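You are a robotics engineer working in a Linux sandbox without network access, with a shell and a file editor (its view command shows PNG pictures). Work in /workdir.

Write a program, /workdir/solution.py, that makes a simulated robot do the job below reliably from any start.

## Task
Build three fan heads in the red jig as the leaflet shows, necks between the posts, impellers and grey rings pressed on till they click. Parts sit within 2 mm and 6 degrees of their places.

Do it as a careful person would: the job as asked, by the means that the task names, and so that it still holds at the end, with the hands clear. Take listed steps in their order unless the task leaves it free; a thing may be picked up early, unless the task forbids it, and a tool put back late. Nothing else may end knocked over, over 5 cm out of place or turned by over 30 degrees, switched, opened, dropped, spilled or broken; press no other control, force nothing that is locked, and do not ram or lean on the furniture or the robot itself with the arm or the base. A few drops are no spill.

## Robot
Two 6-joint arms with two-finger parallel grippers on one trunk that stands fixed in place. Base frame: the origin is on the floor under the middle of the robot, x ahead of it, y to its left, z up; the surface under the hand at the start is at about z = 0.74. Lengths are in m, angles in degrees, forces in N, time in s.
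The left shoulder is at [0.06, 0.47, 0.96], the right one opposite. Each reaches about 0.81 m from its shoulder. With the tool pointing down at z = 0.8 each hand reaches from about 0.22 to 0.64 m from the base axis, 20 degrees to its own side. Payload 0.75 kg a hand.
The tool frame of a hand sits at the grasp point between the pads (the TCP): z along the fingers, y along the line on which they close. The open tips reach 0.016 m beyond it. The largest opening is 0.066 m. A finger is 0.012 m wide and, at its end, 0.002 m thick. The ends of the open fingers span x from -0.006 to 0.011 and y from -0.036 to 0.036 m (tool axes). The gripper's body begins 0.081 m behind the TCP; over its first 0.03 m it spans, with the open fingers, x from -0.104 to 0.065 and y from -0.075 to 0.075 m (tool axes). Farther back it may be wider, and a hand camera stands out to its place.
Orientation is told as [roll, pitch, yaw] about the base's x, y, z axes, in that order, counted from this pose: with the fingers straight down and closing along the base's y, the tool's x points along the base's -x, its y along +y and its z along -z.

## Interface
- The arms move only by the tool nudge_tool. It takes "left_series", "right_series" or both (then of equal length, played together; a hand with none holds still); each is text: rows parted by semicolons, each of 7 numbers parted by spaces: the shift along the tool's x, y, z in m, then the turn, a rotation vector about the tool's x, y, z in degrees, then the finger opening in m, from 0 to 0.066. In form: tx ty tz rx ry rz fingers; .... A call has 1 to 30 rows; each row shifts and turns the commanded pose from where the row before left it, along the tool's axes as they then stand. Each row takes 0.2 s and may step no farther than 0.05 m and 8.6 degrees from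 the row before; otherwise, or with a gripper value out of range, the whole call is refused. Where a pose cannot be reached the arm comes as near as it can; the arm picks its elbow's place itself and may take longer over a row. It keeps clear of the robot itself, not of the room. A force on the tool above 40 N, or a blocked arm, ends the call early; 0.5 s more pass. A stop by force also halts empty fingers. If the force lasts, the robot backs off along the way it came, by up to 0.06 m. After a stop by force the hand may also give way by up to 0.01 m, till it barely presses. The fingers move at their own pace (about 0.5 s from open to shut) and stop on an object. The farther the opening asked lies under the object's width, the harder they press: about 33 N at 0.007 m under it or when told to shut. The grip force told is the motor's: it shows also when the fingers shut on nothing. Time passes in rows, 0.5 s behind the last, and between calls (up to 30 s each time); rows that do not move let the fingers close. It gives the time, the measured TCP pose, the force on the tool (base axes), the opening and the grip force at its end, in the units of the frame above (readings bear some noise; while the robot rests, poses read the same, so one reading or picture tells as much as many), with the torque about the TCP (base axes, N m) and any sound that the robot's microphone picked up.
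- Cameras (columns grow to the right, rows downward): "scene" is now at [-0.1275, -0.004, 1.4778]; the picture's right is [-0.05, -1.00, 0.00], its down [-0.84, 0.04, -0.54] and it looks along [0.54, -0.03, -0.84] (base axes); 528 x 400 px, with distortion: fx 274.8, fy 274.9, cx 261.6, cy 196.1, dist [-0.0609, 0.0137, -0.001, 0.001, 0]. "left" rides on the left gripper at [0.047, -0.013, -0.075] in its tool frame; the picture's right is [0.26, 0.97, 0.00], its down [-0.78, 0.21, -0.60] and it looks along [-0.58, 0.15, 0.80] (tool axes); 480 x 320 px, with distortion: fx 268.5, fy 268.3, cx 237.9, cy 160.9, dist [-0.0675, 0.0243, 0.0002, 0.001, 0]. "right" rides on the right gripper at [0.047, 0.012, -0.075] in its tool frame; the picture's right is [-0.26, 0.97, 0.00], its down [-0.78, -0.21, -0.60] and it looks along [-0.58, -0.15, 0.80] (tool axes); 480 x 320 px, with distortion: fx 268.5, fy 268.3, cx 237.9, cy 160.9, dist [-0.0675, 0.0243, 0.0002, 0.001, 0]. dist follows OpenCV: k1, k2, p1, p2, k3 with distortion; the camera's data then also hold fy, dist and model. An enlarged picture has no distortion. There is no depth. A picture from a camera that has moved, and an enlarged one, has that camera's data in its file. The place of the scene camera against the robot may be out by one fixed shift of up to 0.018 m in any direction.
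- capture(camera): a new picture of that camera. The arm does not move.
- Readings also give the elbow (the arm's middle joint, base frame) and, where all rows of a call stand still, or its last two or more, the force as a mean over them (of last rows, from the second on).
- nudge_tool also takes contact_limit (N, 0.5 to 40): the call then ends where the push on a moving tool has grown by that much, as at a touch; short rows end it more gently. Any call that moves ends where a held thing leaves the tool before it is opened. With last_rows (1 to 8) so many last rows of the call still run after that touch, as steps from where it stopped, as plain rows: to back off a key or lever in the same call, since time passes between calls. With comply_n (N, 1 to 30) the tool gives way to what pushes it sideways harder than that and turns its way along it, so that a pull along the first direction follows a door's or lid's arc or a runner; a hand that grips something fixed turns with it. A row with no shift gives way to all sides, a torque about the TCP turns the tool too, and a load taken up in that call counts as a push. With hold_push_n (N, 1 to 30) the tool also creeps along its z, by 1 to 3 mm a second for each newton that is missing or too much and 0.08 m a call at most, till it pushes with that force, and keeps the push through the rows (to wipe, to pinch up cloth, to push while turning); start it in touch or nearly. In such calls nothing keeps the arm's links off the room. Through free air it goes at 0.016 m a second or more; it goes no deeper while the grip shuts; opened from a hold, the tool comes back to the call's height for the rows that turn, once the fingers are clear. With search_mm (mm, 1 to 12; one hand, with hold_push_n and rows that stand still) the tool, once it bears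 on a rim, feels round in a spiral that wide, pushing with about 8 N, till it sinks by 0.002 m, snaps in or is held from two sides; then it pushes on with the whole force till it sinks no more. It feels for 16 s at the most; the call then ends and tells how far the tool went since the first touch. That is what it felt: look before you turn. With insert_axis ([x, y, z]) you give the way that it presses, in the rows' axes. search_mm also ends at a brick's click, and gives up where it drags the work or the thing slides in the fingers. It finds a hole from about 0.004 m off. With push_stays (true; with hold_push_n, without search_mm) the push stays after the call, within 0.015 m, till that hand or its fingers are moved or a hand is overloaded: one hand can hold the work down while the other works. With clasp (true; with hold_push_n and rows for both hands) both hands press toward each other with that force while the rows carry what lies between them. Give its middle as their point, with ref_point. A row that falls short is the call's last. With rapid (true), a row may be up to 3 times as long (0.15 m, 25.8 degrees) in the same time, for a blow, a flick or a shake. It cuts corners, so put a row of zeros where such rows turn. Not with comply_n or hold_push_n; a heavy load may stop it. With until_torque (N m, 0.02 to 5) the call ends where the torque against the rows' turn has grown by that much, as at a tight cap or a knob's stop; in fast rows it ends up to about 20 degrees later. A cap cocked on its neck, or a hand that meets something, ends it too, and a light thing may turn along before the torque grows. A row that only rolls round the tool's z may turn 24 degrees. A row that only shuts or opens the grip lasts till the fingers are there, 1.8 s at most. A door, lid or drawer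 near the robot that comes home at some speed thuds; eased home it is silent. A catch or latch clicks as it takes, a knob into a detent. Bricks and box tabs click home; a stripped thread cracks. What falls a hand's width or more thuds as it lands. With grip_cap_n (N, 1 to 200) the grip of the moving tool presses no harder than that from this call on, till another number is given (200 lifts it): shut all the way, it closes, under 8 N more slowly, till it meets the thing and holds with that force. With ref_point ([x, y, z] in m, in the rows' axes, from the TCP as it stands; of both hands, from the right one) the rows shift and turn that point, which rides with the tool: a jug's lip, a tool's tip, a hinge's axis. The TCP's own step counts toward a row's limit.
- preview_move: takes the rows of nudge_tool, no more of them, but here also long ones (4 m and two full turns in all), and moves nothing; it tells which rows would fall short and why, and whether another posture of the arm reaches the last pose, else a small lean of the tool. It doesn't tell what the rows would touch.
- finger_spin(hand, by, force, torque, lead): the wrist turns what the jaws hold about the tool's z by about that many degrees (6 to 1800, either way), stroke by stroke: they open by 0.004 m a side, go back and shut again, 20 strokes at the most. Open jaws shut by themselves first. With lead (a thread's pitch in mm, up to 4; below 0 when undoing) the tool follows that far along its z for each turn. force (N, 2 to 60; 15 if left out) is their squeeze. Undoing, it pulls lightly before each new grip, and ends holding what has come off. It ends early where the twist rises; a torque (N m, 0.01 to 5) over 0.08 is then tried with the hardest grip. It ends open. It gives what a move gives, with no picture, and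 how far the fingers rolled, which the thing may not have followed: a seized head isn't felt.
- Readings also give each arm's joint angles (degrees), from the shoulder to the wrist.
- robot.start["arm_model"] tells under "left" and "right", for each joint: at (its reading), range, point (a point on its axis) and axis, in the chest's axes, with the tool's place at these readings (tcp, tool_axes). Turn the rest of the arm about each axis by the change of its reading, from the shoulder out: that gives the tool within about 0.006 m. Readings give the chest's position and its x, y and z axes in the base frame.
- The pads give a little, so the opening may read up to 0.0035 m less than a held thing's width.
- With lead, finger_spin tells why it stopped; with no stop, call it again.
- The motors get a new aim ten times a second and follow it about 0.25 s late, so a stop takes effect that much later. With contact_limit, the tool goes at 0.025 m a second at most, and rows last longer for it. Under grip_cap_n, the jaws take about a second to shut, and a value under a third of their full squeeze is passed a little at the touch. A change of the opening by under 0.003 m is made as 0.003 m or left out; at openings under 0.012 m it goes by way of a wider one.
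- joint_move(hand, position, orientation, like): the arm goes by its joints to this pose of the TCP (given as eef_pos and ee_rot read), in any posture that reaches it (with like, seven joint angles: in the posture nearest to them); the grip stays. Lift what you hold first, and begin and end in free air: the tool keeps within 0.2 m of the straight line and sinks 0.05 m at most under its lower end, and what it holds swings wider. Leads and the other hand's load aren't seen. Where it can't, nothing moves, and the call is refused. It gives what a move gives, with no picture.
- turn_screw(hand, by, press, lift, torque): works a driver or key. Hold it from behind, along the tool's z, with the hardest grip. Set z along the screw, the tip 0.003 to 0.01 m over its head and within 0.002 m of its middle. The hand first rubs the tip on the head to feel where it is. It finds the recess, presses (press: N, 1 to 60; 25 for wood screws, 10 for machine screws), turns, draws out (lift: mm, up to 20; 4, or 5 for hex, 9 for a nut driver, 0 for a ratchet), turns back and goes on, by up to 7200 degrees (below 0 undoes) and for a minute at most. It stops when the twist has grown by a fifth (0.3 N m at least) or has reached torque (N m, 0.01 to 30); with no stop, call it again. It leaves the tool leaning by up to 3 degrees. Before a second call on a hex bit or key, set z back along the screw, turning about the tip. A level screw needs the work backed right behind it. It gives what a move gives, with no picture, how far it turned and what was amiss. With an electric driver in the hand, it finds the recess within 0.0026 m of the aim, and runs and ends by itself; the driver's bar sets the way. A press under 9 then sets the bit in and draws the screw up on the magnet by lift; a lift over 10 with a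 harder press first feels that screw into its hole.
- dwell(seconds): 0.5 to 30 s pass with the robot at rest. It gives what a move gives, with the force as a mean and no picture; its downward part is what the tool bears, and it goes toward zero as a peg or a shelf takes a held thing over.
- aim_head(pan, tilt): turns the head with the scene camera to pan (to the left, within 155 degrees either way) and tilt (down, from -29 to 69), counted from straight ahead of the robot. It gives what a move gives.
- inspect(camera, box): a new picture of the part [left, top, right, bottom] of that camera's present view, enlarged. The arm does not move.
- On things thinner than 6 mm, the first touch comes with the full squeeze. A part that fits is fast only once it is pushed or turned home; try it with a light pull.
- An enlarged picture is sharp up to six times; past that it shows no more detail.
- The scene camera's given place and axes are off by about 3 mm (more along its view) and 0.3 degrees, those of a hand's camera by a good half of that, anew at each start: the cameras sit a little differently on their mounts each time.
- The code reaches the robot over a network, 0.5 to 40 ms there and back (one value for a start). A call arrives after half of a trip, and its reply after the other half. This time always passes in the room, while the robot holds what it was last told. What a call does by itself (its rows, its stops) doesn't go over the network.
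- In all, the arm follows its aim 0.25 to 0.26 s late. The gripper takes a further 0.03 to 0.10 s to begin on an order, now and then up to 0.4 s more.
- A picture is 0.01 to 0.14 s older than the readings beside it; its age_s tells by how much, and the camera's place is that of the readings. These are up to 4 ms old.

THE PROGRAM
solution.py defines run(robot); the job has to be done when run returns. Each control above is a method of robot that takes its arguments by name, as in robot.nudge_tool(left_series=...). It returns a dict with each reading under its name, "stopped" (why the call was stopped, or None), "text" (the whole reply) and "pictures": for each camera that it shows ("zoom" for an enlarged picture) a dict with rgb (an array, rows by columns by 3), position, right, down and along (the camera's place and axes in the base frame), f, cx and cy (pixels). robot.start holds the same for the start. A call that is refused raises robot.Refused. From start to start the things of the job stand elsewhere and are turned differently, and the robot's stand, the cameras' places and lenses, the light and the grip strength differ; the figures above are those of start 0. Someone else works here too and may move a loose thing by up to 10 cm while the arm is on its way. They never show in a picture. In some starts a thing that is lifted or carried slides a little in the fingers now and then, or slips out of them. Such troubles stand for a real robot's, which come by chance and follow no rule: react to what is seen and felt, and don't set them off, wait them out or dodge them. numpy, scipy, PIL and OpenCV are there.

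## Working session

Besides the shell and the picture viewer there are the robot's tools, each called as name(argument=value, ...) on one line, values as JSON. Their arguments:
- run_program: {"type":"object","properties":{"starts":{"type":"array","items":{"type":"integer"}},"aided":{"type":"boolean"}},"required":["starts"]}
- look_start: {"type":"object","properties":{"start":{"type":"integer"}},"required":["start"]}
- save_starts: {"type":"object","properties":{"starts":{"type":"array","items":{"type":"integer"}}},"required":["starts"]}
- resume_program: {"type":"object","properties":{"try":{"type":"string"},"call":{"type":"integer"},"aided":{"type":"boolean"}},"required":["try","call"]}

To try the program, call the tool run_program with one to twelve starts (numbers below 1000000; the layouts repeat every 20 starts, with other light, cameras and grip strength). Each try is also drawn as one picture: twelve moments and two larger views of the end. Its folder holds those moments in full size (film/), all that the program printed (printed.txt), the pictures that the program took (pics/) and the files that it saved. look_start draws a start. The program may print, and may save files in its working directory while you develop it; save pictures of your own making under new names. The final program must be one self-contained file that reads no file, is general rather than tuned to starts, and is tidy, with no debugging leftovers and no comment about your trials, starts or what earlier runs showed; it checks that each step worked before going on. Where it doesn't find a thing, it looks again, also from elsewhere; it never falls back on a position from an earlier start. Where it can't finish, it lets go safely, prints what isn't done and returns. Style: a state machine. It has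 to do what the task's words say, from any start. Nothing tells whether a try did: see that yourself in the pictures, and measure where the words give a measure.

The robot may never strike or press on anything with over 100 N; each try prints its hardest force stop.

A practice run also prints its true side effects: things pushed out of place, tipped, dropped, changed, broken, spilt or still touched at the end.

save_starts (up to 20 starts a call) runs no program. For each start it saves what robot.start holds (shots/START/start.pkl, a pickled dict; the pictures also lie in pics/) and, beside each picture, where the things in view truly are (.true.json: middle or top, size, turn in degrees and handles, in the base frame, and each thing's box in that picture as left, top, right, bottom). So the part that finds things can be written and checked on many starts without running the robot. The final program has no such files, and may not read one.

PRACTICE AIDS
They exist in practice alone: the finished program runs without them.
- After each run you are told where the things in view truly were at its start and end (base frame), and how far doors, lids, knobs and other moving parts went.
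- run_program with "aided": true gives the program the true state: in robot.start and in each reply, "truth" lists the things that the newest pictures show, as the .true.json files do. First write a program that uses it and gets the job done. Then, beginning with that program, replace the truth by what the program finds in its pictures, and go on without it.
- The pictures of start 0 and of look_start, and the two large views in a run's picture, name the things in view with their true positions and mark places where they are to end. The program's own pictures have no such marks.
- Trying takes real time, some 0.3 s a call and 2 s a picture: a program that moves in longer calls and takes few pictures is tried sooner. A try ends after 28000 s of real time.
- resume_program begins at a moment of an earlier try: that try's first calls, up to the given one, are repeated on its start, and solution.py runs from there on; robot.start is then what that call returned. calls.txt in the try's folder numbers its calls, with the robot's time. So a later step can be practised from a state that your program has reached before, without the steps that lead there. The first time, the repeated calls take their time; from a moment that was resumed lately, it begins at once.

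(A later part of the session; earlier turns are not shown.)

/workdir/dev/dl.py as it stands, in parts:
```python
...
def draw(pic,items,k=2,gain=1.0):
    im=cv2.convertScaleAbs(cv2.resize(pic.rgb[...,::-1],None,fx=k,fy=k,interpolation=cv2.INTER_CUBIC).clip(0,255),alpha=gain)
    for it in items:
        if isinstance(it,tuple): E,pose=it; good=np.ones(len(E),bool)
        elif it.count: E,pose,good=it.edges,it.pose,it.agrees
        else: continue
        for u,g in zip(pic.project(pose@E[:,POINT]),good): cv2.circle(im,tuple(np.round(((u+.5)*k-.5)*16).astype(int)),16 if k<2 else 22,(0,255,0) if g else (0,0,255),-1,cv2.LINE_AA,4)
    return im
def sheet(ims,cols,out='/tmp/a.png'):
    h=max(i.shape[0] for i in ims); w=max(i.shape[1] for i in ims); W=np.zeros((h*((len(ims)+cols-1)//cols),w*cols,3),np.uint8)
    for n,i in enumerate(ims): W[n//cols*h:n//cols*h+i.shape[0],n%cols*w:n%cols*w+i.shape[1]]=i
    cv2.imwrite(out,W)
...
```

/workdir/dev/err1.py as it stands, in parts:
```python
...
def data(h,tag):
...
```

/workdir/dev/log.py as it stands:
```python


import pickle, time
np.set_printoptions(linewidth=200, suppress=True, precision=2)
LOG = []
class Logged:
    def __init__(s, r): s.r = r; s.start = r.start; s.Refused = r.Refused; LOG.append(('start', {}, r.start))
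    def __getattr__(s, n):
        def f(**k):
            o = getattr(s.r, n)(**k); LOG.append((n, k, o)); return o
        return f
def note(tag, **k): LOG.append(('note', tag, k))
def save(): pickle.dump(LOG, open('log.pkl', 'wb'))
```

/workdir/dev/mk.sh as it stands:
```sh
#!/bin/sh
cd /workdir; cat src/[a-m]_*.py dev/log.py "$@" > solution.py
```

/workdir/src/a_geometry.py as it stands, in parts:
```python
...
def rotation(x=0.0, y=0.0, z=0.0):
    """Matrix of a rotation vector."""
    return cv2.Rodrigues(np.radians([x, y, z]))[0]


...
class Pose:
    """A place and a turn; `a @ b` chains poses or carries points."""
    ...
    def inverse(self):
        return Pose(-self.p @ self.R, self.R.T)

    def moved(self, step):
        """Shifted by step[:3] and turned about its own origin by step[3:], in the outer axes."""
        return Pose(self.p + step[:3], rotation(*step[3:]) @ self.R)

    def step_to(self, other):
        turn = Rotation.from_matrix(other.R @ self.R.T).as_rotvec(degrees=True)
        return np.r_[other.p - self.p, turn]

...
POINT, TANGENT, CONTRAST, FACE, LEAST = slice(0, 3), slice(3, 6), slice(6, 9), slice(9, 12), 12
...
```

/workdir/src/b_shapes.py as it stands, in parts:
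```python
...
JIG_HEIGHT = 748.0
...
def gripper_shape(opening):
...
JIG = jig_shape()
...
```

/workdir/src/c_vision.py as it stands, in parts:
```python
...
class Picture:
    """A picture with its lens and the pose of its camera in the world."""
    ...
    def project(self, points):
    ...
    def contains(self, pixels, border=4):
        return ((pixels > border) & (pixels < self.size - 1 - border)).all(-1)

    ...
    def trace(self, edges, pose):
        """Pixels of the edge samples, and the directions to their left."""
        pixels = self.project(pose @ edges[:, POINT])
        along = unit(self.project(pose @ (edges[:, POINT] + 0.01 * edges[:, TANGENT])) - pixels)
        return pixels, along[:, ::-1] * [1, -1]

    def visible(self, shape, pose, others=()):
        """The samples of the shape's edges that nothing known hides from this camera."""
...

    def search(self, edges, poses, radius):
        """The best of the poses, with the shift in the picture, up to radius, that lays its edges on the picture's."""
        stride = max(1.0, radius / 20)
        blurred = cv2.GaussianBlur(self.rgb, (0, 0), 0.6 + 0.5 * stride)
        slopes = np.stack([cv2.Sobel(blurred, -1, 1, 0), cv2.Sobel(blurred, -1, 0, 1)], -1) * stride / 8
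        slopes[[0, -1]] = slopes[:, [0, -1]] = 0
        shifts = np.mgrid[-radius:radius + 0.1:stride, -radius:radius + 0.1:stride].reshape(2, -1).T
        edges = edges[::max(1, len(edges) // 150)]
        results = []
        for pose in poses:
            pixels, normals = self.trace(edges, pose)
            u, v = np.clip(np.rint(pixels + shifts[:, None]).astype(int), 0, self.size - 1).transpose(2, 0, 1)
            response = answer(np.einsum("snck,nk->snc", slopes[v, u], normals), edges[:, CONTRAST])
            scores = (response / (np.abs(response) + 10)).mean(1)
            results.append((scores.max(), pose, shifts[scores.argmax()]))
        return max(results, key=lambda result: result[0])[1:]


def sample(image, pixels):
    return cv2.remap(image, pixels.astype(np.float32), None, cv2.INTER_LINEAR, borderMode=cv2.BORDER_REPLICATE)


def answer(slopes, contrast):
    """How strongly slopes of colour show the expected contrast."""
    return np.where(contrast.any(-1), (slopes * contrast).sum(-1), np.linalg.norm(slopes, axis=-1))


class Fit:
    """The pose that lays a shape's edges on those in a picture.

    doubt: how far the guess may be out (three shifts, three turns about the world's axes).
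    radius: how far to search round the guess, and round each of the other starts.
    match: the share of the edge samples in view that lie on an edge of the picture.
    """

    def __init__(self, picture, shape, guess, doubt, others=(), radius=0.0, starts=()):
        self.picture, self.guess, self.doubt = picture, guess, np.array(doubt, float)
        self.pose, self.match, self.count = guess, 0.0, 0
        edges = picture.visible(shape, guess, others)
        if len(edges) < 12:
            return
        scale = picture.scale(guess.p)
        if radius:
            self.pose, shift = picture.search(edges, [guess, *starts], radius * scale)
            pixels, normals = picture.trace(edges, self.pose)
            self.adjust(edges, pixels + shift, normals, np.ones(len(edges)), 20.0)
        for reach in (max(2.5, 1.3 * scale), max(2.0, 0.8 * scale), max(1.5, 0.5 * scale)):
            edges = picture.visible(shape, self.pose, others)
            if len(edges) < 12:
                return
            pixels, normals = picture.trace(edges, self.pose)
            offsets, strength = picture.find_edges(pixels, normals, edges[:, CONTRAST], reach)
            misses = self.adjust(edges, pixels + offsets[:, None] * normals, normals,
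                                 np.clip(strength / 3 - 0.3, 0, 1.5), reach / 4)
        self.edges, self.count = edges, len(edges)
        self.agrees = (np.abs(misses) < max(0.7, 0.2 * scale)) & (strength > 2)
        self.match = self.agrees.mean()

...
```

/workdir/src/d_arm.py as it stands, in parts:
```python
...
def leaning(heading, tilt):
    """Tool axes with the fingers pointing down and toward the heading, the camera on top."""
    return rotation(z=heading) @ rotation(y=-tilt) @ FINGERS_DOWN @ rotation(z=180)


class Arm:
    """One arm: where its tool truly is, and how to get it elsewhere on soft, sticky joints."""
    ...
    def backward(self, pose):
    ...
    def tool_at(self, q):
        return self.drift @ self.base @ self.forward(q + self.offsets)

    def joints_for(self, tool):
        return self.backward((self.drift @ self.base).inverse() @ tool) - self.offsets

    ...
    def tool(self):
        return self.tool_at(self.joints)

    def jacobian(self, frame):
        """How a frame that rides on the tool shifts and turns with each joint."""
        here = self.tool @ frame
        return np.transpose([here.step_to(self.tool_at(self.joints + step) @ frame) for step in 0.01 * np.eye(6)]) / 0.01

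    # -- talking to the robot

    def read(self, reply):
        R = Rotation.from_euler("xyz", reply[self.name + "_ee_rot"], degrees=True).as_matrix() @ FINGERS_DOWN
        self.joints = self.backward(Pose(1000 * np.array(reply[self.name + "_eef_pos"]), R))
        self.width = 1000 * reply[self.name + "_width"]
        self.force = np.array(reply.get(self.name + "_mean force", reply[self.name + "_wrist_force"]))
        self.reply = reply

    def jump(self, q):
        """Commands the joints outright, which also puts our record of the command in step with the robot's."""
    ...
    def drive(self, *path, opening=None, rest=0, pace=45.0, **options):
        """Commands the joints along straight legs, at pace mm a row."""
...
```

View /workdir/runs/002_start0/trayr.png

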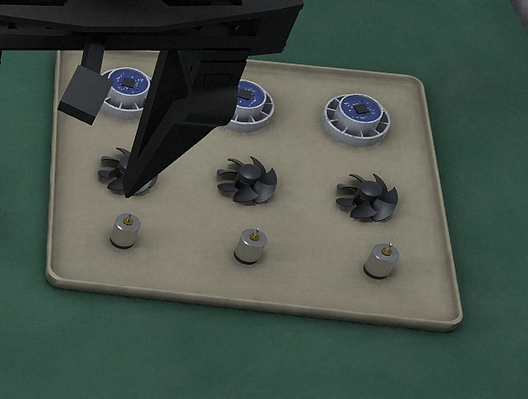

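```bash
cd /workdir && python3 - <<'E'
import re
s=open('src/c_vision.py').read()
old=s[s.index("    def search(self, edges, poses, radius):"):s.index("def sample(image")]
new='''    def slopes(self, stride):
        """How the colours change across and down the picture, blurred to suit steps of that many pixels."""
        blurred = cv2.GaussianBlur(self.rgb, (0, 0), 0.6 + 0.5 * stride)
        slopes = np.stack([cv2.Sobel(blurred, -1, 1, 0), cv2.Sobel(blurred, -1, 0, 1)], -1) * stride / 8
        slopes[[0, -1]] = slopes[:, [0, -1]] = 0
        return slopes

    def score(self, slopes, pixels, normals, contrast):
        """For each row of pixels, how well they lie on edges with these normals and contrasts."""
        u, v = np.clip(np.rint(pixels).astype(int), 0, self.size - 1).transpose(2, 0, 1)
        response = answer(np.einsum("snck,nk->snc", slopes[v, u], normals), contrast)
        return (response / (np.abs(response) + 10)).mean(1)

    def search(self, edges, poses, radius):
        """The best of the poses, with the shift in the picture, up to radius, that lays its edges on the picture's."""
        stride = max(1.0, radius / 20)
        slopes = self.slopes(stride)
        shifts = np.mgrid[-radius:radius + 0.1:stride, -radius:radius + 0.1:stride].reshape(2, -1).T
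        edges = edges[::max(1, len(edges) // 150)]
        results = []
        for pose in poses:
            pixels, normals = self.trace(edges, pose)
            scores = self.score(slopes, pixels + shifts[:, None], normals, edges[:, CONTRAST])
            results.append((scores.max(), pose, shifts[scores.argmax()]))
        return max(results, key=lambda result: result[0])[1:]

    def scan(self, shape, yaws, places, count, apart):
        """The few best poses for an upright shape, among all the places."""
        places = places[self.contains(self.project(places), 12)]
        middle = places.mean(0)
        slopes, scores = self.slopes(1.5), []
        for yaw in yaws:
            pose = Pose(middle, rotation(z=yaw))
            edges = self.visible(shape, pose)
            edges = edges[::max(1, len(edges) // 60)]
            points, normals = edges[:, POINT] @ pose.R.T, self.trace(edges, pose)[1]
            scores.append(np.concatenate([self.score(slopes, self.project(some[:, None] + points), normals, edges[:, CONTRAST])
                                          for some in np.array_split(places, 20)]))
        poses, yaws, scores = [], np.array(yaws)[np.argmax(scores, 0)], np.max(scores, 0)
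        for _ in range(count):
            best = scores.argmax()
            poses.append(Pose(places[best], rotation(z=yaws[best])))
            scores[np.linalg.norm(places - places[best], axis=1) < apart] = -1
        return poses


def grid(xs, ys, z, step):
    x, y = np.mgrid[xs[0]:xs[1]:step, ys[0]:ys[1]:step].reshape(2, -1)
    return np.c_[x, y, np.full(len(x), z)]


def given_camera(data):
    """The pose that the robot tells for a picture's camera, in its base frame."""
    return Pose(1000 * np.array(data["position"]),
                Rotation.from_matrix(np.c_[data["right"], data["down"], data["along"]]).as_matrix())


'''
s=s.replace(old,new); open('src/c_vision.py','w').write(s)
E
cat > /tmp/t.py <<'E'
exec(open('/workdir/dev/dl.py').read())
import time
ims=[]
for n in range(20):
    s=pickle.load(open(f'/workdir/shots/{n}/start.pkl','rb')); d=s['pictures']['scene']; P=Picture(d,given_camera(d)); t=time.time()
    g=P.scan(JIG,[-16,-8,0,8,16],grid((350,750),(-250,250),JIG_HEIGHT,5),3,40)
    F=[Fit(P,JIG,x,[20,20,10,.3,.3,8],radius=8) for x in g]; f=max(F,key=lambda f:f.match)
    print(n,[round(x.match,2) for x in F],f.count,f.pose.p,round(f.pose.yaw,1),round(time.time()-t,1))
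    u=P.project(f.pose.p).astype(int); im=draw(P,[f],3); ims.append(im[3*u[1]-75:3*u[1]+75,3*u[0]-160:3*u[0]+160])
sheet(ims,4)
E
python3 /tmp/t.py
```

```text
0 [np.float64(0.73), np.float64(0.44), np.float64(0.41)] 444 [609.39 -68.26 748.75] -0.1 0.5
1 [np.float64(0.65), np.float64(0.31), np.float64(0.32)] 441 [557.47 -64.83 749.92] 0.1 0.5
2 [np.float64(0.77), np.float64(0.37), np.float64(0.34)] 440 [549.47   3.06 745.21] 0.3 0.4
3 [np.float64(0.75), np.float64(0.39), np.float64(0.37)] 440 [533.46 -15.19 754.43] 0.1 0.4
4 [np.float64(0.69), np.float64(0.39), np.float64(0.36)] 442 [552.17 -17.25 755.11] -0.0 0.4
5 [np.float64(0.79), np.float64(0.43), np.float64(0.38)] 437 [504.41   2.93 740.08] 0.2 0.4
6 [np.float64(0.85), np.float64(0.48), np.float64(0.49)] 440 [492.08 -74.32 742.98] -0.1 0.4
7 [np.float64(0.74), np.float64(0.42), np.float64(0.42)] 440 [555.82  -4.41 747.08] -0.4 0.4
8 [np.float64(0.72), np.float64(0.39), np.float64(0.38)] 446 [585.82 -57.5  748.49] 0.0 0.4
9 [np.float64(0.67), np.float64(0.4), np.float64(0.37)] 442 [539.74 -58.4  753.93] 0.0 0.4
10 [np.float64(0.73), np.float64(0.41), np.float64(0.39)] 440 [562.14  -5.56 746.81] 0.4 0.4
11 [np.float64(0.77), np.float64(0.44), np.float64(0.38)] 439 [484.35 -48.29 747.33] 0.2 0.4
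12 [np.float64(0.87), np.float64(0.37), np.float64(0.37)] 438 [524.61 -12.98 746.88] 0.4 0.4
13 [np.float64(0.78), np.float64(0.45), np.float64(0.33)] 440 [553.58 -15.18 746.78] 0.3 0.4
14 [np.float64(0.81), np.float64(0.38), np.float64(0.48)] 440 [508.33 -67.8  750.68] 0.0 0.4
15 [np.float64(0.73), np.float64(0.36), np.float64(0.4)] 438 [541.89 -18.08 750.82] 0.0 0.4
16 [np.float64(0.82), np.float64(0.5), np.float64(0.39)] 443 [584.11 -59.05 739.88] 0.1 0.4
17 [np.float64(0.71), np.float64(0.4), np.float64(0.37)] 438 [502.55 -44.24 749.07] -0.3 0.4
18 [np.float64(0.77), np.float64(0.44), np.float64(0.39)] 442 [552.97 -12.83 747.97] 0.3 0.4
19 [np.float64(0.74), np.float64(0.37), np.float64(0.46)] 440 [588.1    1.24 748.34] -0.1 0.4
```

View /tmp/a.png

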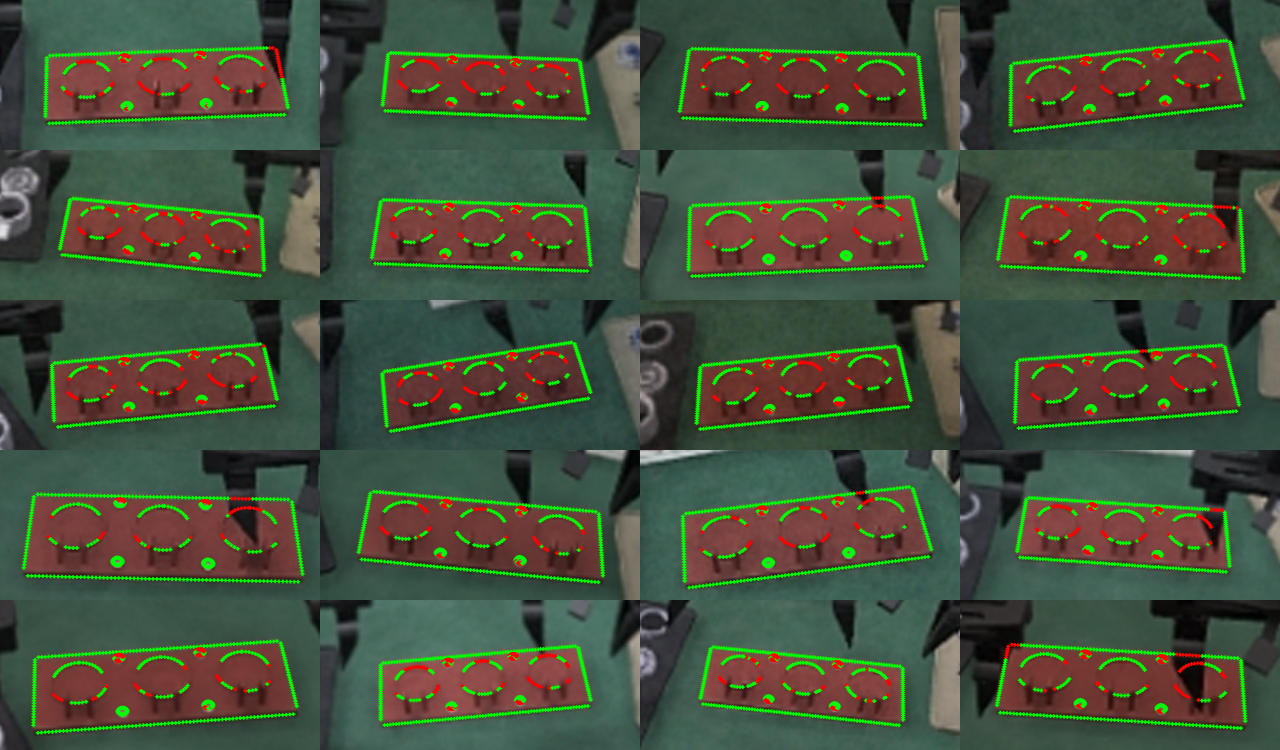

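```bash
cd /workdir && python3 - <<'E'
s=open('src/c_vision.py').read()
s=s.replace('''    match: the share''','''    slack: how far an edge may still lie from its place after that search.
    match: the share''')
s=s.replace("others=(), radius=0.0, starts=()):","others=(), radius=0.0, starts=(), slack=1.3):")
s=s.replace("for reach in (max(2.5, 1.3 * scale), max(2.0, 0.8 * scale), max(1.5, 0.5 * scale)):",
"for reach in np.geomspace(max(2.5, slack * scale), max(1.5, 0.5 * scale), 3 if slack < 2 else 7):")
open('src/c_vision.py','w').write(s)
s=open('src/d_arm.py').read()
s=s.replace('''    # -- talking to the robot
''','''    def reaches(self, tool, spare=0.0):
        q = self.joints_for(tool)
        wrist = (self.drift @ self.base).inverse() @ (tool @ (0, 0, -199.8))
        return np.linalg.norm(wrist - self.shoulder) < 600 - spare and q[2] < 155 and 8 < q[4] < 120 and abs(q[5]) < 171

    def bearing(self, point):
        """The heading from the shoulder to a point."""
        x, y, _ = point - self.base @ self.shoulder
        return np.degrees(np.arctan2(y, x))

    def calibrate(self, sightings):
        """Fits the base's place and the joints' zeros to pairs of joint readings and true camera poses."""
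        base = self.base

        def misses(x):
            self.base, self.offsets = base.moved(x[:6]), x[6:]
            return np.concatenate([x / [20, 20, 2, 0.1, 0.1, 0.5, 1, 1, 1, 1.5, 1.5, 1.5]] + [
                camera.step_to(self.tool_at(q) @ self.mount) / [0.4, 0.4, 0.4, 0.12, 0.12, 0.12] for q, camera in sightings])

        self.drift = Pose()
        misses(least_squares(misses, np.r_[np.zeros(6), self.offsets], loss="soft_l1", f_scale=2).x)

    # -- talking to the robot

    def picture(self):
        return Picture(self.robot.capture(camera=self.name)["pictures"][self.name], self.tool @ self.mount)
''')
open('src/d_arm.py','w').write(s)
E
cat > dev/x3.py <<'E'
def run(robot):
    robot=Logged(robot)
    A=[Arm(robot,h) for h in('left','right')]
    for a in A: a.park=a.backward(Pose((300,470*a.side,1000),leaning(30*a.side,10))); a.jump(a.park)
    robot.aim_head(pan=0,tilt=45)
    d=robot.capture(camera='scene')['pictures']['scene']; wide=Picture(d,given_camera(d))
    g=wide.scan(JIG,[-16,-8,0,8,16],grid((350,750),(-250,250),JIG_HEIGHT,5),1,40)[0]
    def zoom(xs,ys,frame):
        px=wide.project(frame@[(x,y,0) for x in xs for y in ys]); c=(px.min(0)+px.max(0))/2; half=wide.size/2*(np.ptp(px,axis=0)/wide.size).max()
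        return robot.inspect(camera='scene',box=[int(v) for v in np.r_[np.maximum(c-half,0),np.minimum(c+half,wide.size)]])['pictures']['zoom']
    z=zoom((-100,100),(-200,200),g); f=Fit(Picture(z,given_camera(z)),JIG,g,[20,20,10,.2,.2,8],radius=10,slack=6); print('jig',f.match,f.pose.p,f.pose.yaw)
    note('jig',pose=(f.pose.p,f.pose.R))
    for ys in((130,600),(-230,230),(-660,-170)): note('tile',d=zoom((290,790),ys,Pose((0,0,748))),ys=ys)
    for a in A:
        a.base=Pose(np.r_[f.pose.p[:2],JIG_HEIGHT],rotation(z=f.pose.yaw)).inverse(); S=[]; M=[]
        for i,(y,back,h,dh,tilt,op) in enumerate([(95,40,130,25,40,66),(0,140,140,45,50,66),(95,0,70,15,30,30),(48,60,100,55,38,45),(95,60,110,-25,40,66),(48,20,80,-15,30,45)]):
            P=np.array([0,y*a.side,h]); b=a.bearing(P); u=rotation(z=b)@[1,0,0]
            while not a.reaches(T:=Pose(P-back*u,leaning(b+a.side*dh,tilt))): back+=5
            a.drive(a.joints_for(T),opening=op,rest=2); pic=a.picture(); G=gripper_shape(a.width)
            fj=Fit(pic,JIG,Pose(),[25,25,15,4,4,4],[(G,a.tool)],radius=40 if i==0 else 12,slack=8 if i==0 else 4)
            fg=Fit(pic,G,a.tool,[1.5,1.5,1.5,.2,.2,.2],radius=3)
            m=fg.pose.inverse()@pic.camera
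            print(a.name[0],i,back,'jig %.2f %d'%(fj.match,fj.count),Pose().step_to(fj.pose),'fing %.2f'%fg.match,a.mount.step_to(m),a.width)
            S.append((a.joints,fj.pose.inverse()@pic.camera)); M.append(a.mount.step_to(m)); a.calibrate(S)
        a.mount=a.mount.moved(np.median(M,0)); a.calibrate(S)
        print(a.base.p,a.offsets,'rms',np.sqrt(np.mean([c.step_to(a.tool_at(q)@a.mount)**2 for q,c in S],0)))
        a.drive(a.joints_for(a.tool.moved([0,0,100,0,0,0])),a.park,opening=66)
    save()
E
dev/mk.sh dev/x3.py
```

```text
(no output)
```

run_program(starts=[0,4], aided=true)

```text
start 0: the program ran to its end; ended at 68 s after 38 calls; force stops 0; side effects: none; picture: runs/012_start0/film.png
truly, at the start (base frame, m): rear grille middle [0.57, 0.167, 0.752], turned -80.0 degrees; small motor middle [0.528, -0.301, 0.758], turned 22.0 degrees; head barrel middle [0.481, 0.169, 0.762], turned -97.0 degrees; circuit board carrier middle [0.679, -0.333, 0.752], turned 156.0 degrees; rear grille middle [0.572, 0.261, 0.752], turned -57.0 degrees; small motor middle [0.508, -0.388, 0.758], turned 31.0 degrees; head barrel middle [0.481, 0.259, 0.762], turned -91.0 degrees; circuit board carrier middle [0.66, -0.42, 0.752], turned -26.0 degrees; rear grille middle [0.571, 0.349, 0.752], turned 111.0 degrees; small motor middle [0.489, -0.479, 0.758], turned -77.0 degrees; head barrel middle [0.48, 0.347, 0.762], turned -85.0 degrees; circuit board carrier middle [0.64, -0.506, 0.752], turned -79.0 degrees; black impeller middle [0.594, -0.317, 0.752], turned 83.0 degrees; grey front ring middle [0.656, 0.172, 0.75], turned -120.0 degrees; black impeller middle [0.58, -0.405, 0.752], turned 151.0 degrees; grey front ring middle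 [0.655, 0.258, 0.75], turned -95.0 degrees
truly, at the end (base frame, m): rear grille middle [0.57, 0.167, 0.752], turned -80.0 degrees; small motor middle [0.528, -0.301, 0.758], turned 22.0 degrees; head barrel middle [0.481, 0.169, 0.762], turned -97.0 degrees; circuit board carrier middle [0.679, -0.333, 0.752], turned 156.0 degrees; rear grille middle [0.572, 0.261, 0.752], turned -57.0 degrees; small motor middle [0.508, -0.388, 0.758], turned 31.0 degrees; head barrel middle [0.481, 0.259, 0.762], turned -91.0 degrees; circuit board carrier middle [0.66, -0.42, 0.752], turned -26.0 degrees; rear grille middle [0.571, 0.349, 0.752], turned 111.0 degrees; small motor middle [0.489, -0.479, 0.758], turned -77.0 degrees; head barrel middle [0.48, 0.347, 0.762], turned -85.0 degrees; circuit board carrier middle [0.64, -0.506, 0.752], turned -79.0 degrees; black impeller middle [0.594, -0.317, 0.752], turned 83.0 degrees; grey front ring middle [0.656, 0.172, 0.75], turned -120.0 degrees; black impeller middle [0.58, -0.405, 0.752], turned 151.0 degrees; grey front ring middle [0.655, 0.258, 0.75], turned -95.0 degrees
jig 1.0 [606.18 -69.47 748.79] -0.19099819174006522
l 0 40 jig 1.00 301 [-12.8    8.47   2.94   0.08  -0.08   0.18] fing 0.92 [-0.04 -0.26  0.36 -0.01 -0.01 -0.12] 66.0
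l 1 140 jig 0.95 350 [-0.34 -0.89  0.38 -0.13  0.01 -0.22] fing 0.74 [-0.02 -0.18  0.36  0.01 -0.01 -0.08] 66.0
l 2 0 jig 0.93 199 [-0.22  0.74 -1.12  0.11 -0.16  0.12] fing 0.96 [ 0.22 -0.15  0.4  -0.02 -0.05  0.04] 30.0
l 3 60 jig 1.00 242 [ 0.45 -0.43  0.11  0.06 -0.19  0.14] fing 0.97 [ 0.15 -0.22  0.21 -0.   -0.03 -0.06] 45.1
l 4 60 jig 0.99 108 [-0.42  0.03 -0.07  0.03  0.2  -0.05] fing 0.96 [-0.03 -0.29  0.44 -0.02 -0.04 -0.13] 66.0
l 5 30 jig 1.00 183 [ 0.41 -0.32 -0.07 -0.01  0.19 -0.06] fing 0.97 [ 0.15 -0.19  0.27 -0.   -0.04 -0.03] 45.1
[-593.86   56.19 -751.75] [ 0.19 -0.07 -0.1  -0.54 -0.07  0.96] rms [0.46 0.26 0.16 0.02 0.13 0.04]
r 0 40 jig 0.99 292 [-11.15   0.22  -6.66  -2.9    0.01   1.64] fing 0.98 [-0.73 -0.94 -1.86  0.01 -0.11 -0.02] 66.0
r 1 140 jig 1.00 350 [-0.57 -2.   -1.79 -0.32  0.16 -0.14] fing 0.96 [-0.7  -0.9  -1.85  0.03 -0.13 -0.01] 66.0
r 2 0 jig 0.98 169 [ 0.18  0.79 -0.75 -0.07 -0.72 -0.14] fing 0.98 [-0.59 -0.97 -1.92  0.01 -0.08 -0.09] 30.0
r 3 60 jig 0.99 203 [-0.64 -0.68 -0.76 -0.01  0.02  0.11] fing 1.00 [-0.52 -0.93 -2.13  0.01 -0.12 -0.05] 45.1
r 4 60 jig 0.98 124 [ 0.56  2.29  0.83  0.08  0.25 -0.22] fing 0.97 [-0.71 -0.93 -1.86  0.01 -0.12 -0.02] 66.0
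r 5 20 jig 0.96 185 [ 0.78  1.38  0.35  0.21 -0.14 -0.09] fing 0.81 [-0.59 -0.94 -2.17  0.01 -0.04 -0.08] 45.1
[-602.45   66.36 -747.55] [-0.17 -0.32  0.06  0.44 -1.29  2.01] rms [0.76 0.25 0.2  0.07 0.27 0.05]

start 4: the program ran to its end; ended at 67 s after 38 calls; force stops 0; side effects: none; picture: runs/012_start4/film.png
truly, at the start (base frame, m): rear grille middle [0.611, 0.219, 0.752], turned -77.0 degrees; small motor middle [0.538, -0.24, 0.758], turned 23.0 degrees; head barrel middle [0.522, 0.218, 0.762], turned -94.0 degrees; circuit board carrier middle [0.69, -0.269, 0.752], turned 157.0 degrees; rear grille middle [0.609, 0.313, 0.752], turned -55.0 degrees; small motor middle [0.52, -0.328, 0.758], turned 32.0 degrees; head barrel middle [0.519, 0.307, 0.762], turned -89.0 degrees; circuit board carrier middle [0.673, -0.357, 0.752], turned -25.0 degrees; rear grille middle [0.604, 0.401, 0.752], turned 114.0 degrees; small motor middle [0.503, -0.418, 0.758], turned -75.0 degrees; head barrel middle [0.513, 0.395, 0.762], turned -83.0 degrees; circuit board carrier middle [0.654, -0.443, 0.752], turned -78.0 degrees; black impeller middle [0.604, -0.255, 0.752], turned 84.0 degrees; grey front ring middle [0.697, 0.228, 0.75], turned -118.0 degrees; black impeller middle [0.592, -0.343, 0.752], turned 152.0 degrees; grey front ring middle [0.692, 0.314, 0.75], turned -93.0 degrees
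truly, at the end (base frame, m): rear grille middle [0.611, 0.219, 0.752], turned -77.0 degrees; small motor middle [0.538, -0.24, 0.758], turned 23.0 degrees; head barrel middle [0.522, 0.218, 0.762], turned -94.0 degrees; circuit board carrier middle [0.69, -0.269, 0.752], turned 157.0 degrees; rear grille middle [0.609, 0.313, 0.752], turned -55.0 degrees; small motor middle [0.52, -0.328, 0.758], turned 32.0 degrees; head barrel middle [0.519, 0.307, 0.762], turned -89.0 degrees; circuit board carrier middle [0.673, -0.357, 0.752], turned -25.0 degrees; rear grille middle [0.604, 0.401, 0.752], turned 114.0 degrees; small motor middle [0.503, -0.418, 0.758], turned -75.0 degrees; head barrel middle [0.513, 0.395, 0.762], turned -83.0 degrees; circuit board carrier middle [0.654, -0.443, 0.752], turned -78.0 degrees; black impeller middle [0.604, -0.255, 0.752], turned 84.0 degrees; grey front ring middle [0.697, 0.228, 0.75], turned -118.0 degrees; black impeller middle [0.592, -0.343, 0.752], turned 152.0 degrees; grey front ring middle [0.692, 0.314, 0.75], turned -93.0 degrees
jig 1.0 [548.97 -19.22 753.14] -0.008662353932033892
l 0 40 jig 1.00 250 [-18.    -2.72   2.49   1.64  -2.36  -4.72] fing 0.92 [-0.7  -1.24  0.41 -0.06 -0.07  0.09] 66.0
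l 1 140 jig 1.00 343 [-0.14 -0.15 -0.94  0.06  0.22 -0.07] fing 0.81 [-0.7  -1.16  0.32 -0.03 -0.04  0.13] 66.0
l 2 0 jig 0.97 194 [-0.82  0.35 -0.74  0.05 -0.14  0.04] fing 0.96 [-0.29 -1.2  -0.18 -0.03 -0.07  0.2 ] 30.099999999999998
l 3 60 jig 1.00 236 [-0.48  0.45 -0.69  0.08 -0.14  0.05] fing 0.96 [-0.65 -1.22  0.26 -0.04 -0.03  0.11] 45.0
l 4 60 jig 1.00 114 [-0.58 -0.44  0.25  0.21  0.61 -0.04] fing 0.98 [-0.68 -1.19  0.37 -0.03 -0.07  0.11] 66.0
l 5 20 jig 0.98 177 [-0.13 -0.34  0.82 -0.23  0.03 -0.12] fing 1.00 [-0.58 -1.18  0.32 -0.05 -0.06  0.16] 45.0
[-536.82   -0.37 -750.35] [ 0.6  -0.78  0.64 -2.32  1.51 -1.64] rms [0.73 0.52 0.23 0.11 0.17 0.05]
r 0 40 jig 1.00 233 [-6.58  8.56  1.59 -0.1   0.13  0.28] fing 0.97 [-0.07 -1.14  0.01 -0.08 -0.03  0.06] 66.0
r 1 140 jig 1.00 332 [ 0.26  1.37 -0.06  0.15 -0.01  0.06] fing 0.89 [-0.06 -1.13 -0.04 -0.08 -0.03  0.07] 66.0
r 2 0 jig 0.97 199 [ 0.09 -0.51 -0.85 -0.03 -0.06 -0.04] fing 0.98 [ 0.31 -1.08 -0.59 -0.05 -0.03 -0.  ] 30.099999999999998
r 3 60 jig 1.00 237 [-0.63  0.12 -0.08  0.05 -0.46 -0.03] fing 0.92 [-0.04 -1.1  -0.15 -0.07  0.01  0.08] 45.0
r 4 60 jig 0.99 114 [ 0.18  0.98  0.36  0.03  0.08 -0.01] fing 0.95 [-0.1  -1.14 -0.04 -0.09 -0.01  0.08] 66.0
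r 5 20 jig 0.96 186 [ 1.24  0.28  0.05 -0.02  0.03  0.03] fing 1.00 [ 0.03 -1.13 -0.05 -0.07 -0.04  0.04] 45.0
[-543.27   16.19 -750.29] [-0.09 -0.34  0.27 -0.02 -0.02 -0.32] rms [0.6  0.1  0.21 0.04 0.15 0.04]
```

```bash
cd /workdir && cat > /tmp/t.py <<'E'
exec(open('/workdir/dev/dl.py').read())
ims=[]
for r in ('012_start0','012_start4'):
    L=pickle.load(open(f'/workdir/runs/{r}/log.pkl','rb'))
    for n,t,o in L:
        if n=='note' and t=='tile': ims.append(o['d']['rgb'][...,::-1]); print(o['d']['f'])
sheet(ims,3)
E
python3 /tmp/t.py
```

```text
846.1
932.3
791.8
840.6
931.2
791.3
```

View /tmp/a.png

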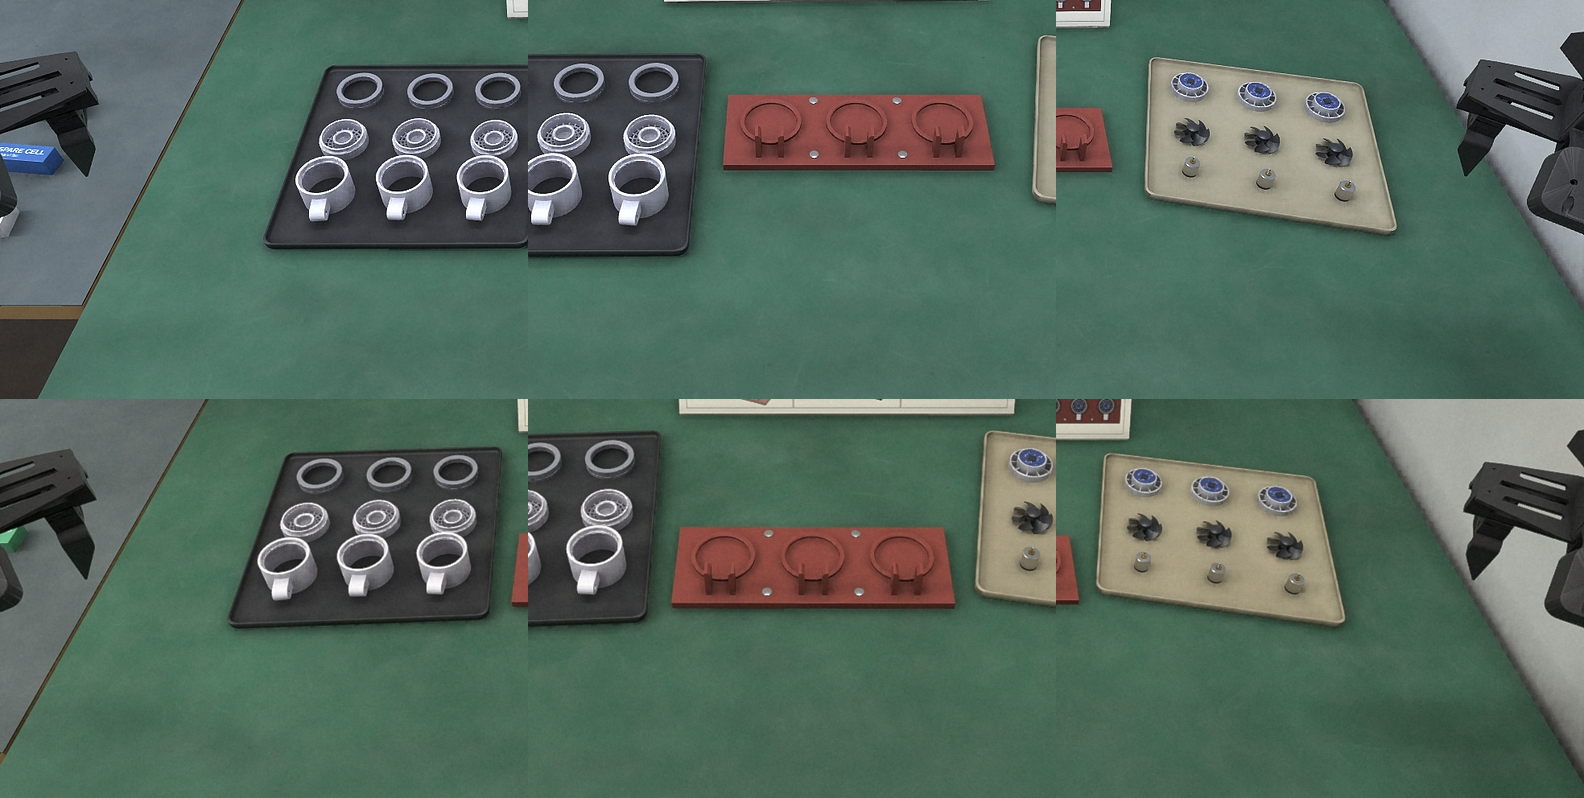

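```bash
cd /workdir
cat > dev/x4.py <<'E'
def run(robot):
    robot=Logged(robot)
    A=[Arm(robot,h) for h in('left','right')]
    for a in A: a.park=a.backward(Pose((300,470*a.side,1000),leaning(30*a.side,10))); a.jump(a.park)
    robot.aim_head(pan=0,tilt=45)
    d=robot.capture(camera='scene')['pictures']['scene']; wide=Picture(d,given_camera(d))
    g=wide.scan(JIG,[-16,-8,0,8,16],grid((350,750),(-250,250),JIG_HEIGHT,5),1,40)[0]
    def zoom(xs,ys,frame):
        px=wide.project(frame@[(x,y,0) for x in xs for y in ys]); c=(px.min(0)+px.max(0))/2; half=wide.size/2*(np.ptp(px,axis=0)/wide.size).max()
        return robot.inspect(camera='scene',box=[int(v) for v in np.r_[np.maximum(c-half,0),np.minimum(c+half,wide.size)]])['pictures']['zoom']
    z=zoom((-100,100),(-200,200),g); f=Fit(Picture(z,given_camera(z)),JIG,g,[20,20,10,.2,.2,8],radius=10,slack=6)
    note('jig',pose=(f.pose.p,f.pose.R))
    for x in (280,530):
        for y in (-660,-420,-180,60,300): note('tile',d=zoom((x-40,x+320),(y-40,y+280),Pose((0,0,748))),x=x,y=y)
    save()
E
dev/mk.sh dev/x4.py
```

```text
(no output)
```

run_program(starts=[106,28,51,219,337], aided=true)

```text
start 106: the program ran to its end; ended at 8 s after 15 calls; force stops 0; side effects: none; picture: runs/013_start106/film.png
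truly, at the start (base frame, m): rear grille middle [0.439, 0.196, 0.752], turned -94.0 degrees; small motor middle [0.391, -0.385, 0.758], turned 63.0 degrees; head barrel middle [0.354, 0.22, 0.762], turned -111.0 degrees; circuit board carrier middle [0.526, -0.31, 0.752], turned -163.0 degrees; rear grille middle [0.465, 0.287, 0.752], turned -72.0 degrees; small motor middle [0.433, -0.464, 0.758], turned 72.0 degrees; head barrel middle [0.376, 0.307, 0.762], turned -106.0 degrees; circuit board carrier middle [0.569, -0.388, 0.752], turned 15.0 degrees; rear grille middle [0.485, 0.372, 0.752], turned 97.0 degrees; small motor middle [0.478, -0.544, 0.758], turned -36.0 degrees; head barrel middle [0.397, 0.392, 0.762], turned -100.0 degrees; circuit board carrier middle [0.61, -0.467, 0.752], turned -38.0 degrees; black impeller middle [0.451, -0.354, 0.752], turned 124.0 degrees; grey front ring middle [0.524, 0.179, 0.75], turned -134.0 degrees; black impeller middle [0.498, -0.43, 0.752], turned -168.0 degrees; grey front ring middle [0.545, 0.263, 0.75], turned -110.0 degrees
truly, at the end (base frame, m): rear grille middle [0.439, 0.196, 0.752], turned -94.0 degrees; small motor middle [0.391, -0.385, 0.758], turned 63.0 degrees; head barrel middle [0.354, 0.22, 0.762], turned -111.0 degrees; circuit board carrier middle [0.526, -0.31, 0.752], turned -163.0 degrees; rear grille middle [0.465, 0.287, 0.752], turned -72.0 degrees; small motor middle [0.433, -0.464, 0.758], turned 72.0 degrees; head barrel middle [0.376, 0.307, 0.762], turned -106.0 degrees; circuit board carrier middle [0.569, -0.388, 0.752], turned 15.0 degrees; rear grille middle [0.485, 0.372, 0.752], turned 97.0 degrees; small motor middle [0.478, -0.544, 0.758], turned -36.0 degrees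; head barrel middle [0.397, 0.392, 0.762], turned -100.0 degrees; circuit board carrier middle [0.61, -0.467, 0.752], turned -38.0 degrees; black impeller middle [0.451, -0.354, 0.752], turned 124.0 degrees; grey front ring middle [0.524, 0.179, 0.75], turned -134.0 degrees; black impeller middle [0.498, -0.43, 0.752], turned -168.0 degrees; grey front ring middle [0.545, 0.263, 0.75], turned -110.0 degrees

start 28: the program ran to its end; ended at 8 s after 15 calls; force stops 0; side effects: none; picture: runs/013_start28/film.png
truly, at the start (base frame, m): rear grille middle [0.577, 0.199, 0.752], turned -54.0 degrees; small motor middle [0.498, -0.368, 0.758], turned 52.0 degrees; head barrel middle [0.497, 0.162, 0.762], turned -70.0 degrees; circuit board carrier middle [0.645, -0.319, 0.752], turned -174.0 degrees; rear grille middle [0.538, 0.285, 0.752], turned -31.0 degrees; small motor middle [0.525, -0.454, 0.758], turned 61.0 degrees; head barrel middle [0.458, 0.243, 0.762], turned -65.0 degrees; circuit board carrier middle [0.673, -0.405, 0.752], turned 4.0 degrees; rear grille middle [0.498, 0.363, 0.752], turned 137.0 degrees; small motor middle [0.554, -0.541, 0.758], turned -46.0 degrees; head barrel middle [0.417, 0.321, 0.762], turned -59.0 degrees; circuit board carrier middle [0.698, -0.489, 0.752], turned -49.0 degrees; black impeller middle [0.563, -0.349, 0.752], turned 113.0 degrees; grey front ring middle [0.653, 0.242, 0.75], turned -94.0 degrees; black impeller middle [0.595, -0.432, 0.752], turned -179.0 degrees; grey front ring middle [0.614, 0.319, 0.75], turned -69.0 degrees
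truly, at the end (base frame, m): rear grille middle [0.577, 0.199, 0.752], turned -54.0 degrees; small motor middle [0.498, -0.368, 0.758], turned 52.0 degrees; head barrel middle [0.497, 0.162, 0.762], turned -70.0 degrees; circuit board carrier middle [0.645, -0.319, 0.752], turned -174.0 degrees; rear grille middle [0.538, 0.285, 0.752], turned -31.0 degrees; small motor middle [0.525, -0.454, 0.758], turned 61.0 degrees; head barrel middle [0.458, 0.243, 0.762], turned -65.0 degrees; circuit board carrier middle [0.673, -0.405, 0.752], turned 4.0 degrees; rear grille middle [0.498, 0.363, 0.752], turned 137.0 degrees; small motor middle [0.554, -0.541, 0.758], turned -46.0 degrees; head barrel middle [0.417, 0.321, 0.762], turned -59.0 degrees; circuit board carrier middle [0.698, -0.489, 0.752], turned -49.0 degrees; black impeller middle [0.563, -0.349, 0.752], turned 113.0 degrees; grey front ring middle [0.653, 0.242, 0.75], turned -94.0 degrees; black impeller middle [0.595, -0.432, 0.752], turned -179.0 degrees; grey front ring middle [0.614, 0.319, 0.75], turned -69.0 degrees

start 51: the program ran to its end; ended at 8 s after 15 calls; force stops 0; side effects: none; picture: runs/013_start51/film.png
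truly, at the start (base frame, m): rear grille middle [0.515, 0.207, 0.752], turned -55.0 degrees; small motor middle [0.486, -0.3, 0.758], turned 19.0 degrees; head barrel middle [0.434, 0.172, 0.762], turned -72.0 degrees; circuit board carrier middle [0.636, -0.339, 0.752], turned 153.0 degrees; rear grille middle [0.478, 0.294, 0.752], turned -33.0 degrees; small motor middle [0.462, -0.386, 0.758], turned 28.0 degrees; head barrel middle [0.397, 0.254, 0.762], turned -67.0 degrees; circuit board carrier middle [0.612, -0.426, 0.752], turned -29.0 degrees; rear grille middle [0.44, 0.373, 0.752], turned 136.0 degrees; small motor middle [0.439, -0.475, 0.758], turned -79.0 degrees; head barrel middle [0.358, 0.333, 0.762], turned -61.0 degrees; circuit board carrier middle [0.587, -0.51, 0.752], turned -82.0 degrees; black impeller middle [0.551, -0.319, 0.752], turned 80.0 degrees; grey front ring middle [0.592, 0.248, 0.75], turned -95.0 degrees; black impeller middle [0.532, -0.406, 0.752], turned 148.0 degrees; grey front ring middle [0.555, 0.326, 0.75], turned -71.0 degrees
truly, at the end (base frame, m): rear grille middle [0.515, 0.207, 0.752], turned -55.0 degrees; small motor middle [0.486, -0.3, 0.758], turned 19.0 degrees; head barrel middle [0.434, 0.172, 0.762], turned -72.0 degrees; circuit board carrier middle [0.636, -0.339, 0.752], turned 153.0 degrees; rear grille middle [0.478, 0.294, 0.752], turned -33.0 degrees; small motor middle [0.462, -0.386, 0.758], turned 28.0 degrees; head barrel middle [0.397, 0.254, 0.762], turned -67.0 degrees; circuit board carrier middle [0.612, -0.426, 0.752], turned -29.0 degrees; rear grille middle [0.44, 0.373, 0.752], turned 136.0 degrees; small motor middle [0.439, -0.475, 0.758], turned -79.0 degrees; head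 barrel middle [0.358, 0.333, 0.762], turned -61.0 degrees; circuit board carrier middle [0.587, -0.51, 0.752], turned -82.0 degrees; black impeller middle [0.551, -0.319, 0.752], turned 80.0 degrees; grey front ring middle [0.592, 0.248, 0.75], turned -95.0 degrees; black impeller middle [0.532, -0.406, 0.752], turned 148.0 degrees; grey front ring middle [0.555, 0.326, 0.75], turned -71.0 degrees

start 219: the program ran to its end; ended at 7 s after 15 calls; force stops 0; side effects: none; picture: runs/013_start219/film.png
truly, at the start (base frame, m): rear grille middle [0.579, 0.246, 0.752], turned -97.0 degrees; small motor middle [0.55, -0.285, 0.758], turned 37.0 degrees; head barrel middle [0.495, 0.274, 0.762], turned -114.0 degrees; circuit board carrier middle [0.704, -0.276, 0.752], turned 171.0 degrees; rear grille middle [0.609, 0.335, 0.752], turned -75.0 degrees; small motor middle [0.553, -0.374, 0.758], turned 46.0 degrees; head barrel middle [0.522, 0.36, 0.762], turned -109.0 degrees; circuit board carrier middle [0.709, -0.366, 0.752], turned -11.0 degrees; rear grille middle [0.634, 0.419, 0.752], turned 94.0 degrees; small motor middle [0.558, -0.466, 0.758], turned -62.0 degrees; head barrel middle [0.546, 0.444, 0.762], turned -103.0 degrees; circuit board carrier middle [0.711, -0.454, 0.752], turned -64.0 degrees; black impeller middle [0.617, -0.284, 0.752], turned 98.0 degrees; grey front ring middle [0.663, 0.225, 0.75], turned -137.0 degrees; black impeller middle [0.626, -0.372, 0.752], turned 166.0 degrees; grey front ring middle [0.688, 0.307, 0.75], turned -113.0 degrees
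truly, at the end (base frame, m): rear grille middle [0.579, 0.246, 0.752], turned -97.0 degrees; small motor middle [0.55, -0.285, 0.758], turned 37.0 degrees; head barrel middle [0.495, 0.274, 0.762], turned -114.0 degrees; circuit board carrier middle [0.704, -0.276, 0.752], turned 171.0 degrees; rear grille middle [0.609, 0.335, 0.752], turned -75.0 degrees; small motor middle [0.553, -0.374, 0.758], turned 46.0 degrees; head barrel middle [0.522, 0.36, 0.762], turned -109.0 degrees; circuit board carrier middle [0.709, -0.366, 0.752], turned -11.0 degrees; rear grille middle [0.634, 0.419, 0.752], turned 94.0 degrees; small motor middle [0.558, -0.466, 0.758], turned -62.0 degrees; head barrel middle [0.546, 0.444, 0.762], turned -103.0 degrees; circuit board carrier middle [0.711, -0.454, 0.752], turned -64.0 degrees; black impeller middle [0.617, -0.284, 0.752], turned 98.0 degrees; grey front ring middle [0.663, 0.225, 0.75], turned -137.0 degrees; black impeller middle [0.626, -0.372, 0.752], turned 166.0 degrees; grey front ring middle [0.688, 0.307, 0.75], turned -113.0 degrees

start 337: the program ran to its end; ended at 8 s after 15 calls; force stops 0; side effects: none; picture: runs/013_start337/film.png
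truly, at the start (base frame, m): rear grille middle [0.449, 0.207, 0.752], turned -84.0 degrees; small motor middle [0.423, -0.321, 0.758], turned 25.0 degrees; head barrel middle [0.361, 0.216, 0.762], turned -101.0 degrees; circuit board carrier middle [0.576, -0.344, 0.752], turned 159.0 degrees; rear grille middle [0.458, 0.301, 0.752], turned -61.0 degrees; small motor middle [0.408, -0.409, 0.758], turned 34.0 degrees; head barrel middle [0.367, 0.305, 0.762], turned -95.0 degrees; circuit board carrier middle [0.562, -0.432, 0.752], turned -22.0 degrees; rear grille middle [0.463, 0.389, 0.752], turned 107.0 degrees; small motor middle [0.395, -0.5, 0.758], turned -73.0 degrees; head barrel middle [0.372, 0.393, 0.762], turned -89.0 degrees; circuit board carrier middle [0.547, -0.519, 0.752], turned -76.0 degrees; black impeller middle [0.49, -0.333, 0.752], turned 86.0 degrees; grey front ring middle [0.536, 0.206, 0.75], turned -124.0 degrees; black impeller middle [0.481, -0.422, 0.752], turned 154.0 degrees; grey front ring middle [0.541, 0.292, 0.75], turned -99.0 degrees
truly, at the end (base frame, m): rear grille middle [0.449, 0.207, 0.752], turned -84.0 degrees; small motor middle [0.423, -0.321, 0.758], turned 25.0 degrees; head barrel middle [0.361, 0.216, 0.762], turned -101.0 degrees; circuit board carrier middle [0.576, -0.344, 0.752], turned 159.0 degrees; rear grille middle [0.458, 0.301, 0.752], turned -61.0 degrees; small motor middle [0.408, -0.409, 0.758], turned 34.0 degrees; head barrel middle [0.367, 0.305, 0.762], turned -95.0 degrees; circuit board carrier middle [0.562, -0.432, 0.752], turned -22.0 degrees; rear grille middle [0.463, 0.389, 0.752], turned 107.0 degrees; small motor middle [0.395, -0.5, 0.758], turned -73.0 degrees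; head barrel middle [0.372, 0.393, 0.762], turned -89.0 degrees; circuit board carrier middle [0.547, -0.519, 0.752], turned -76.0 degrees; black impeller middle [0.49, -0.333, 0.752], turned 86.0 degrees; grey front ring middle [0.536, 0.206, 0.75], turned -124.0 degrees; black impeller middle [0.481, -0.422, 0.752], turned 154.0 degrees; grey front ring middle [0.541, 0.292, 0.75], turned -99.0 degrees
```

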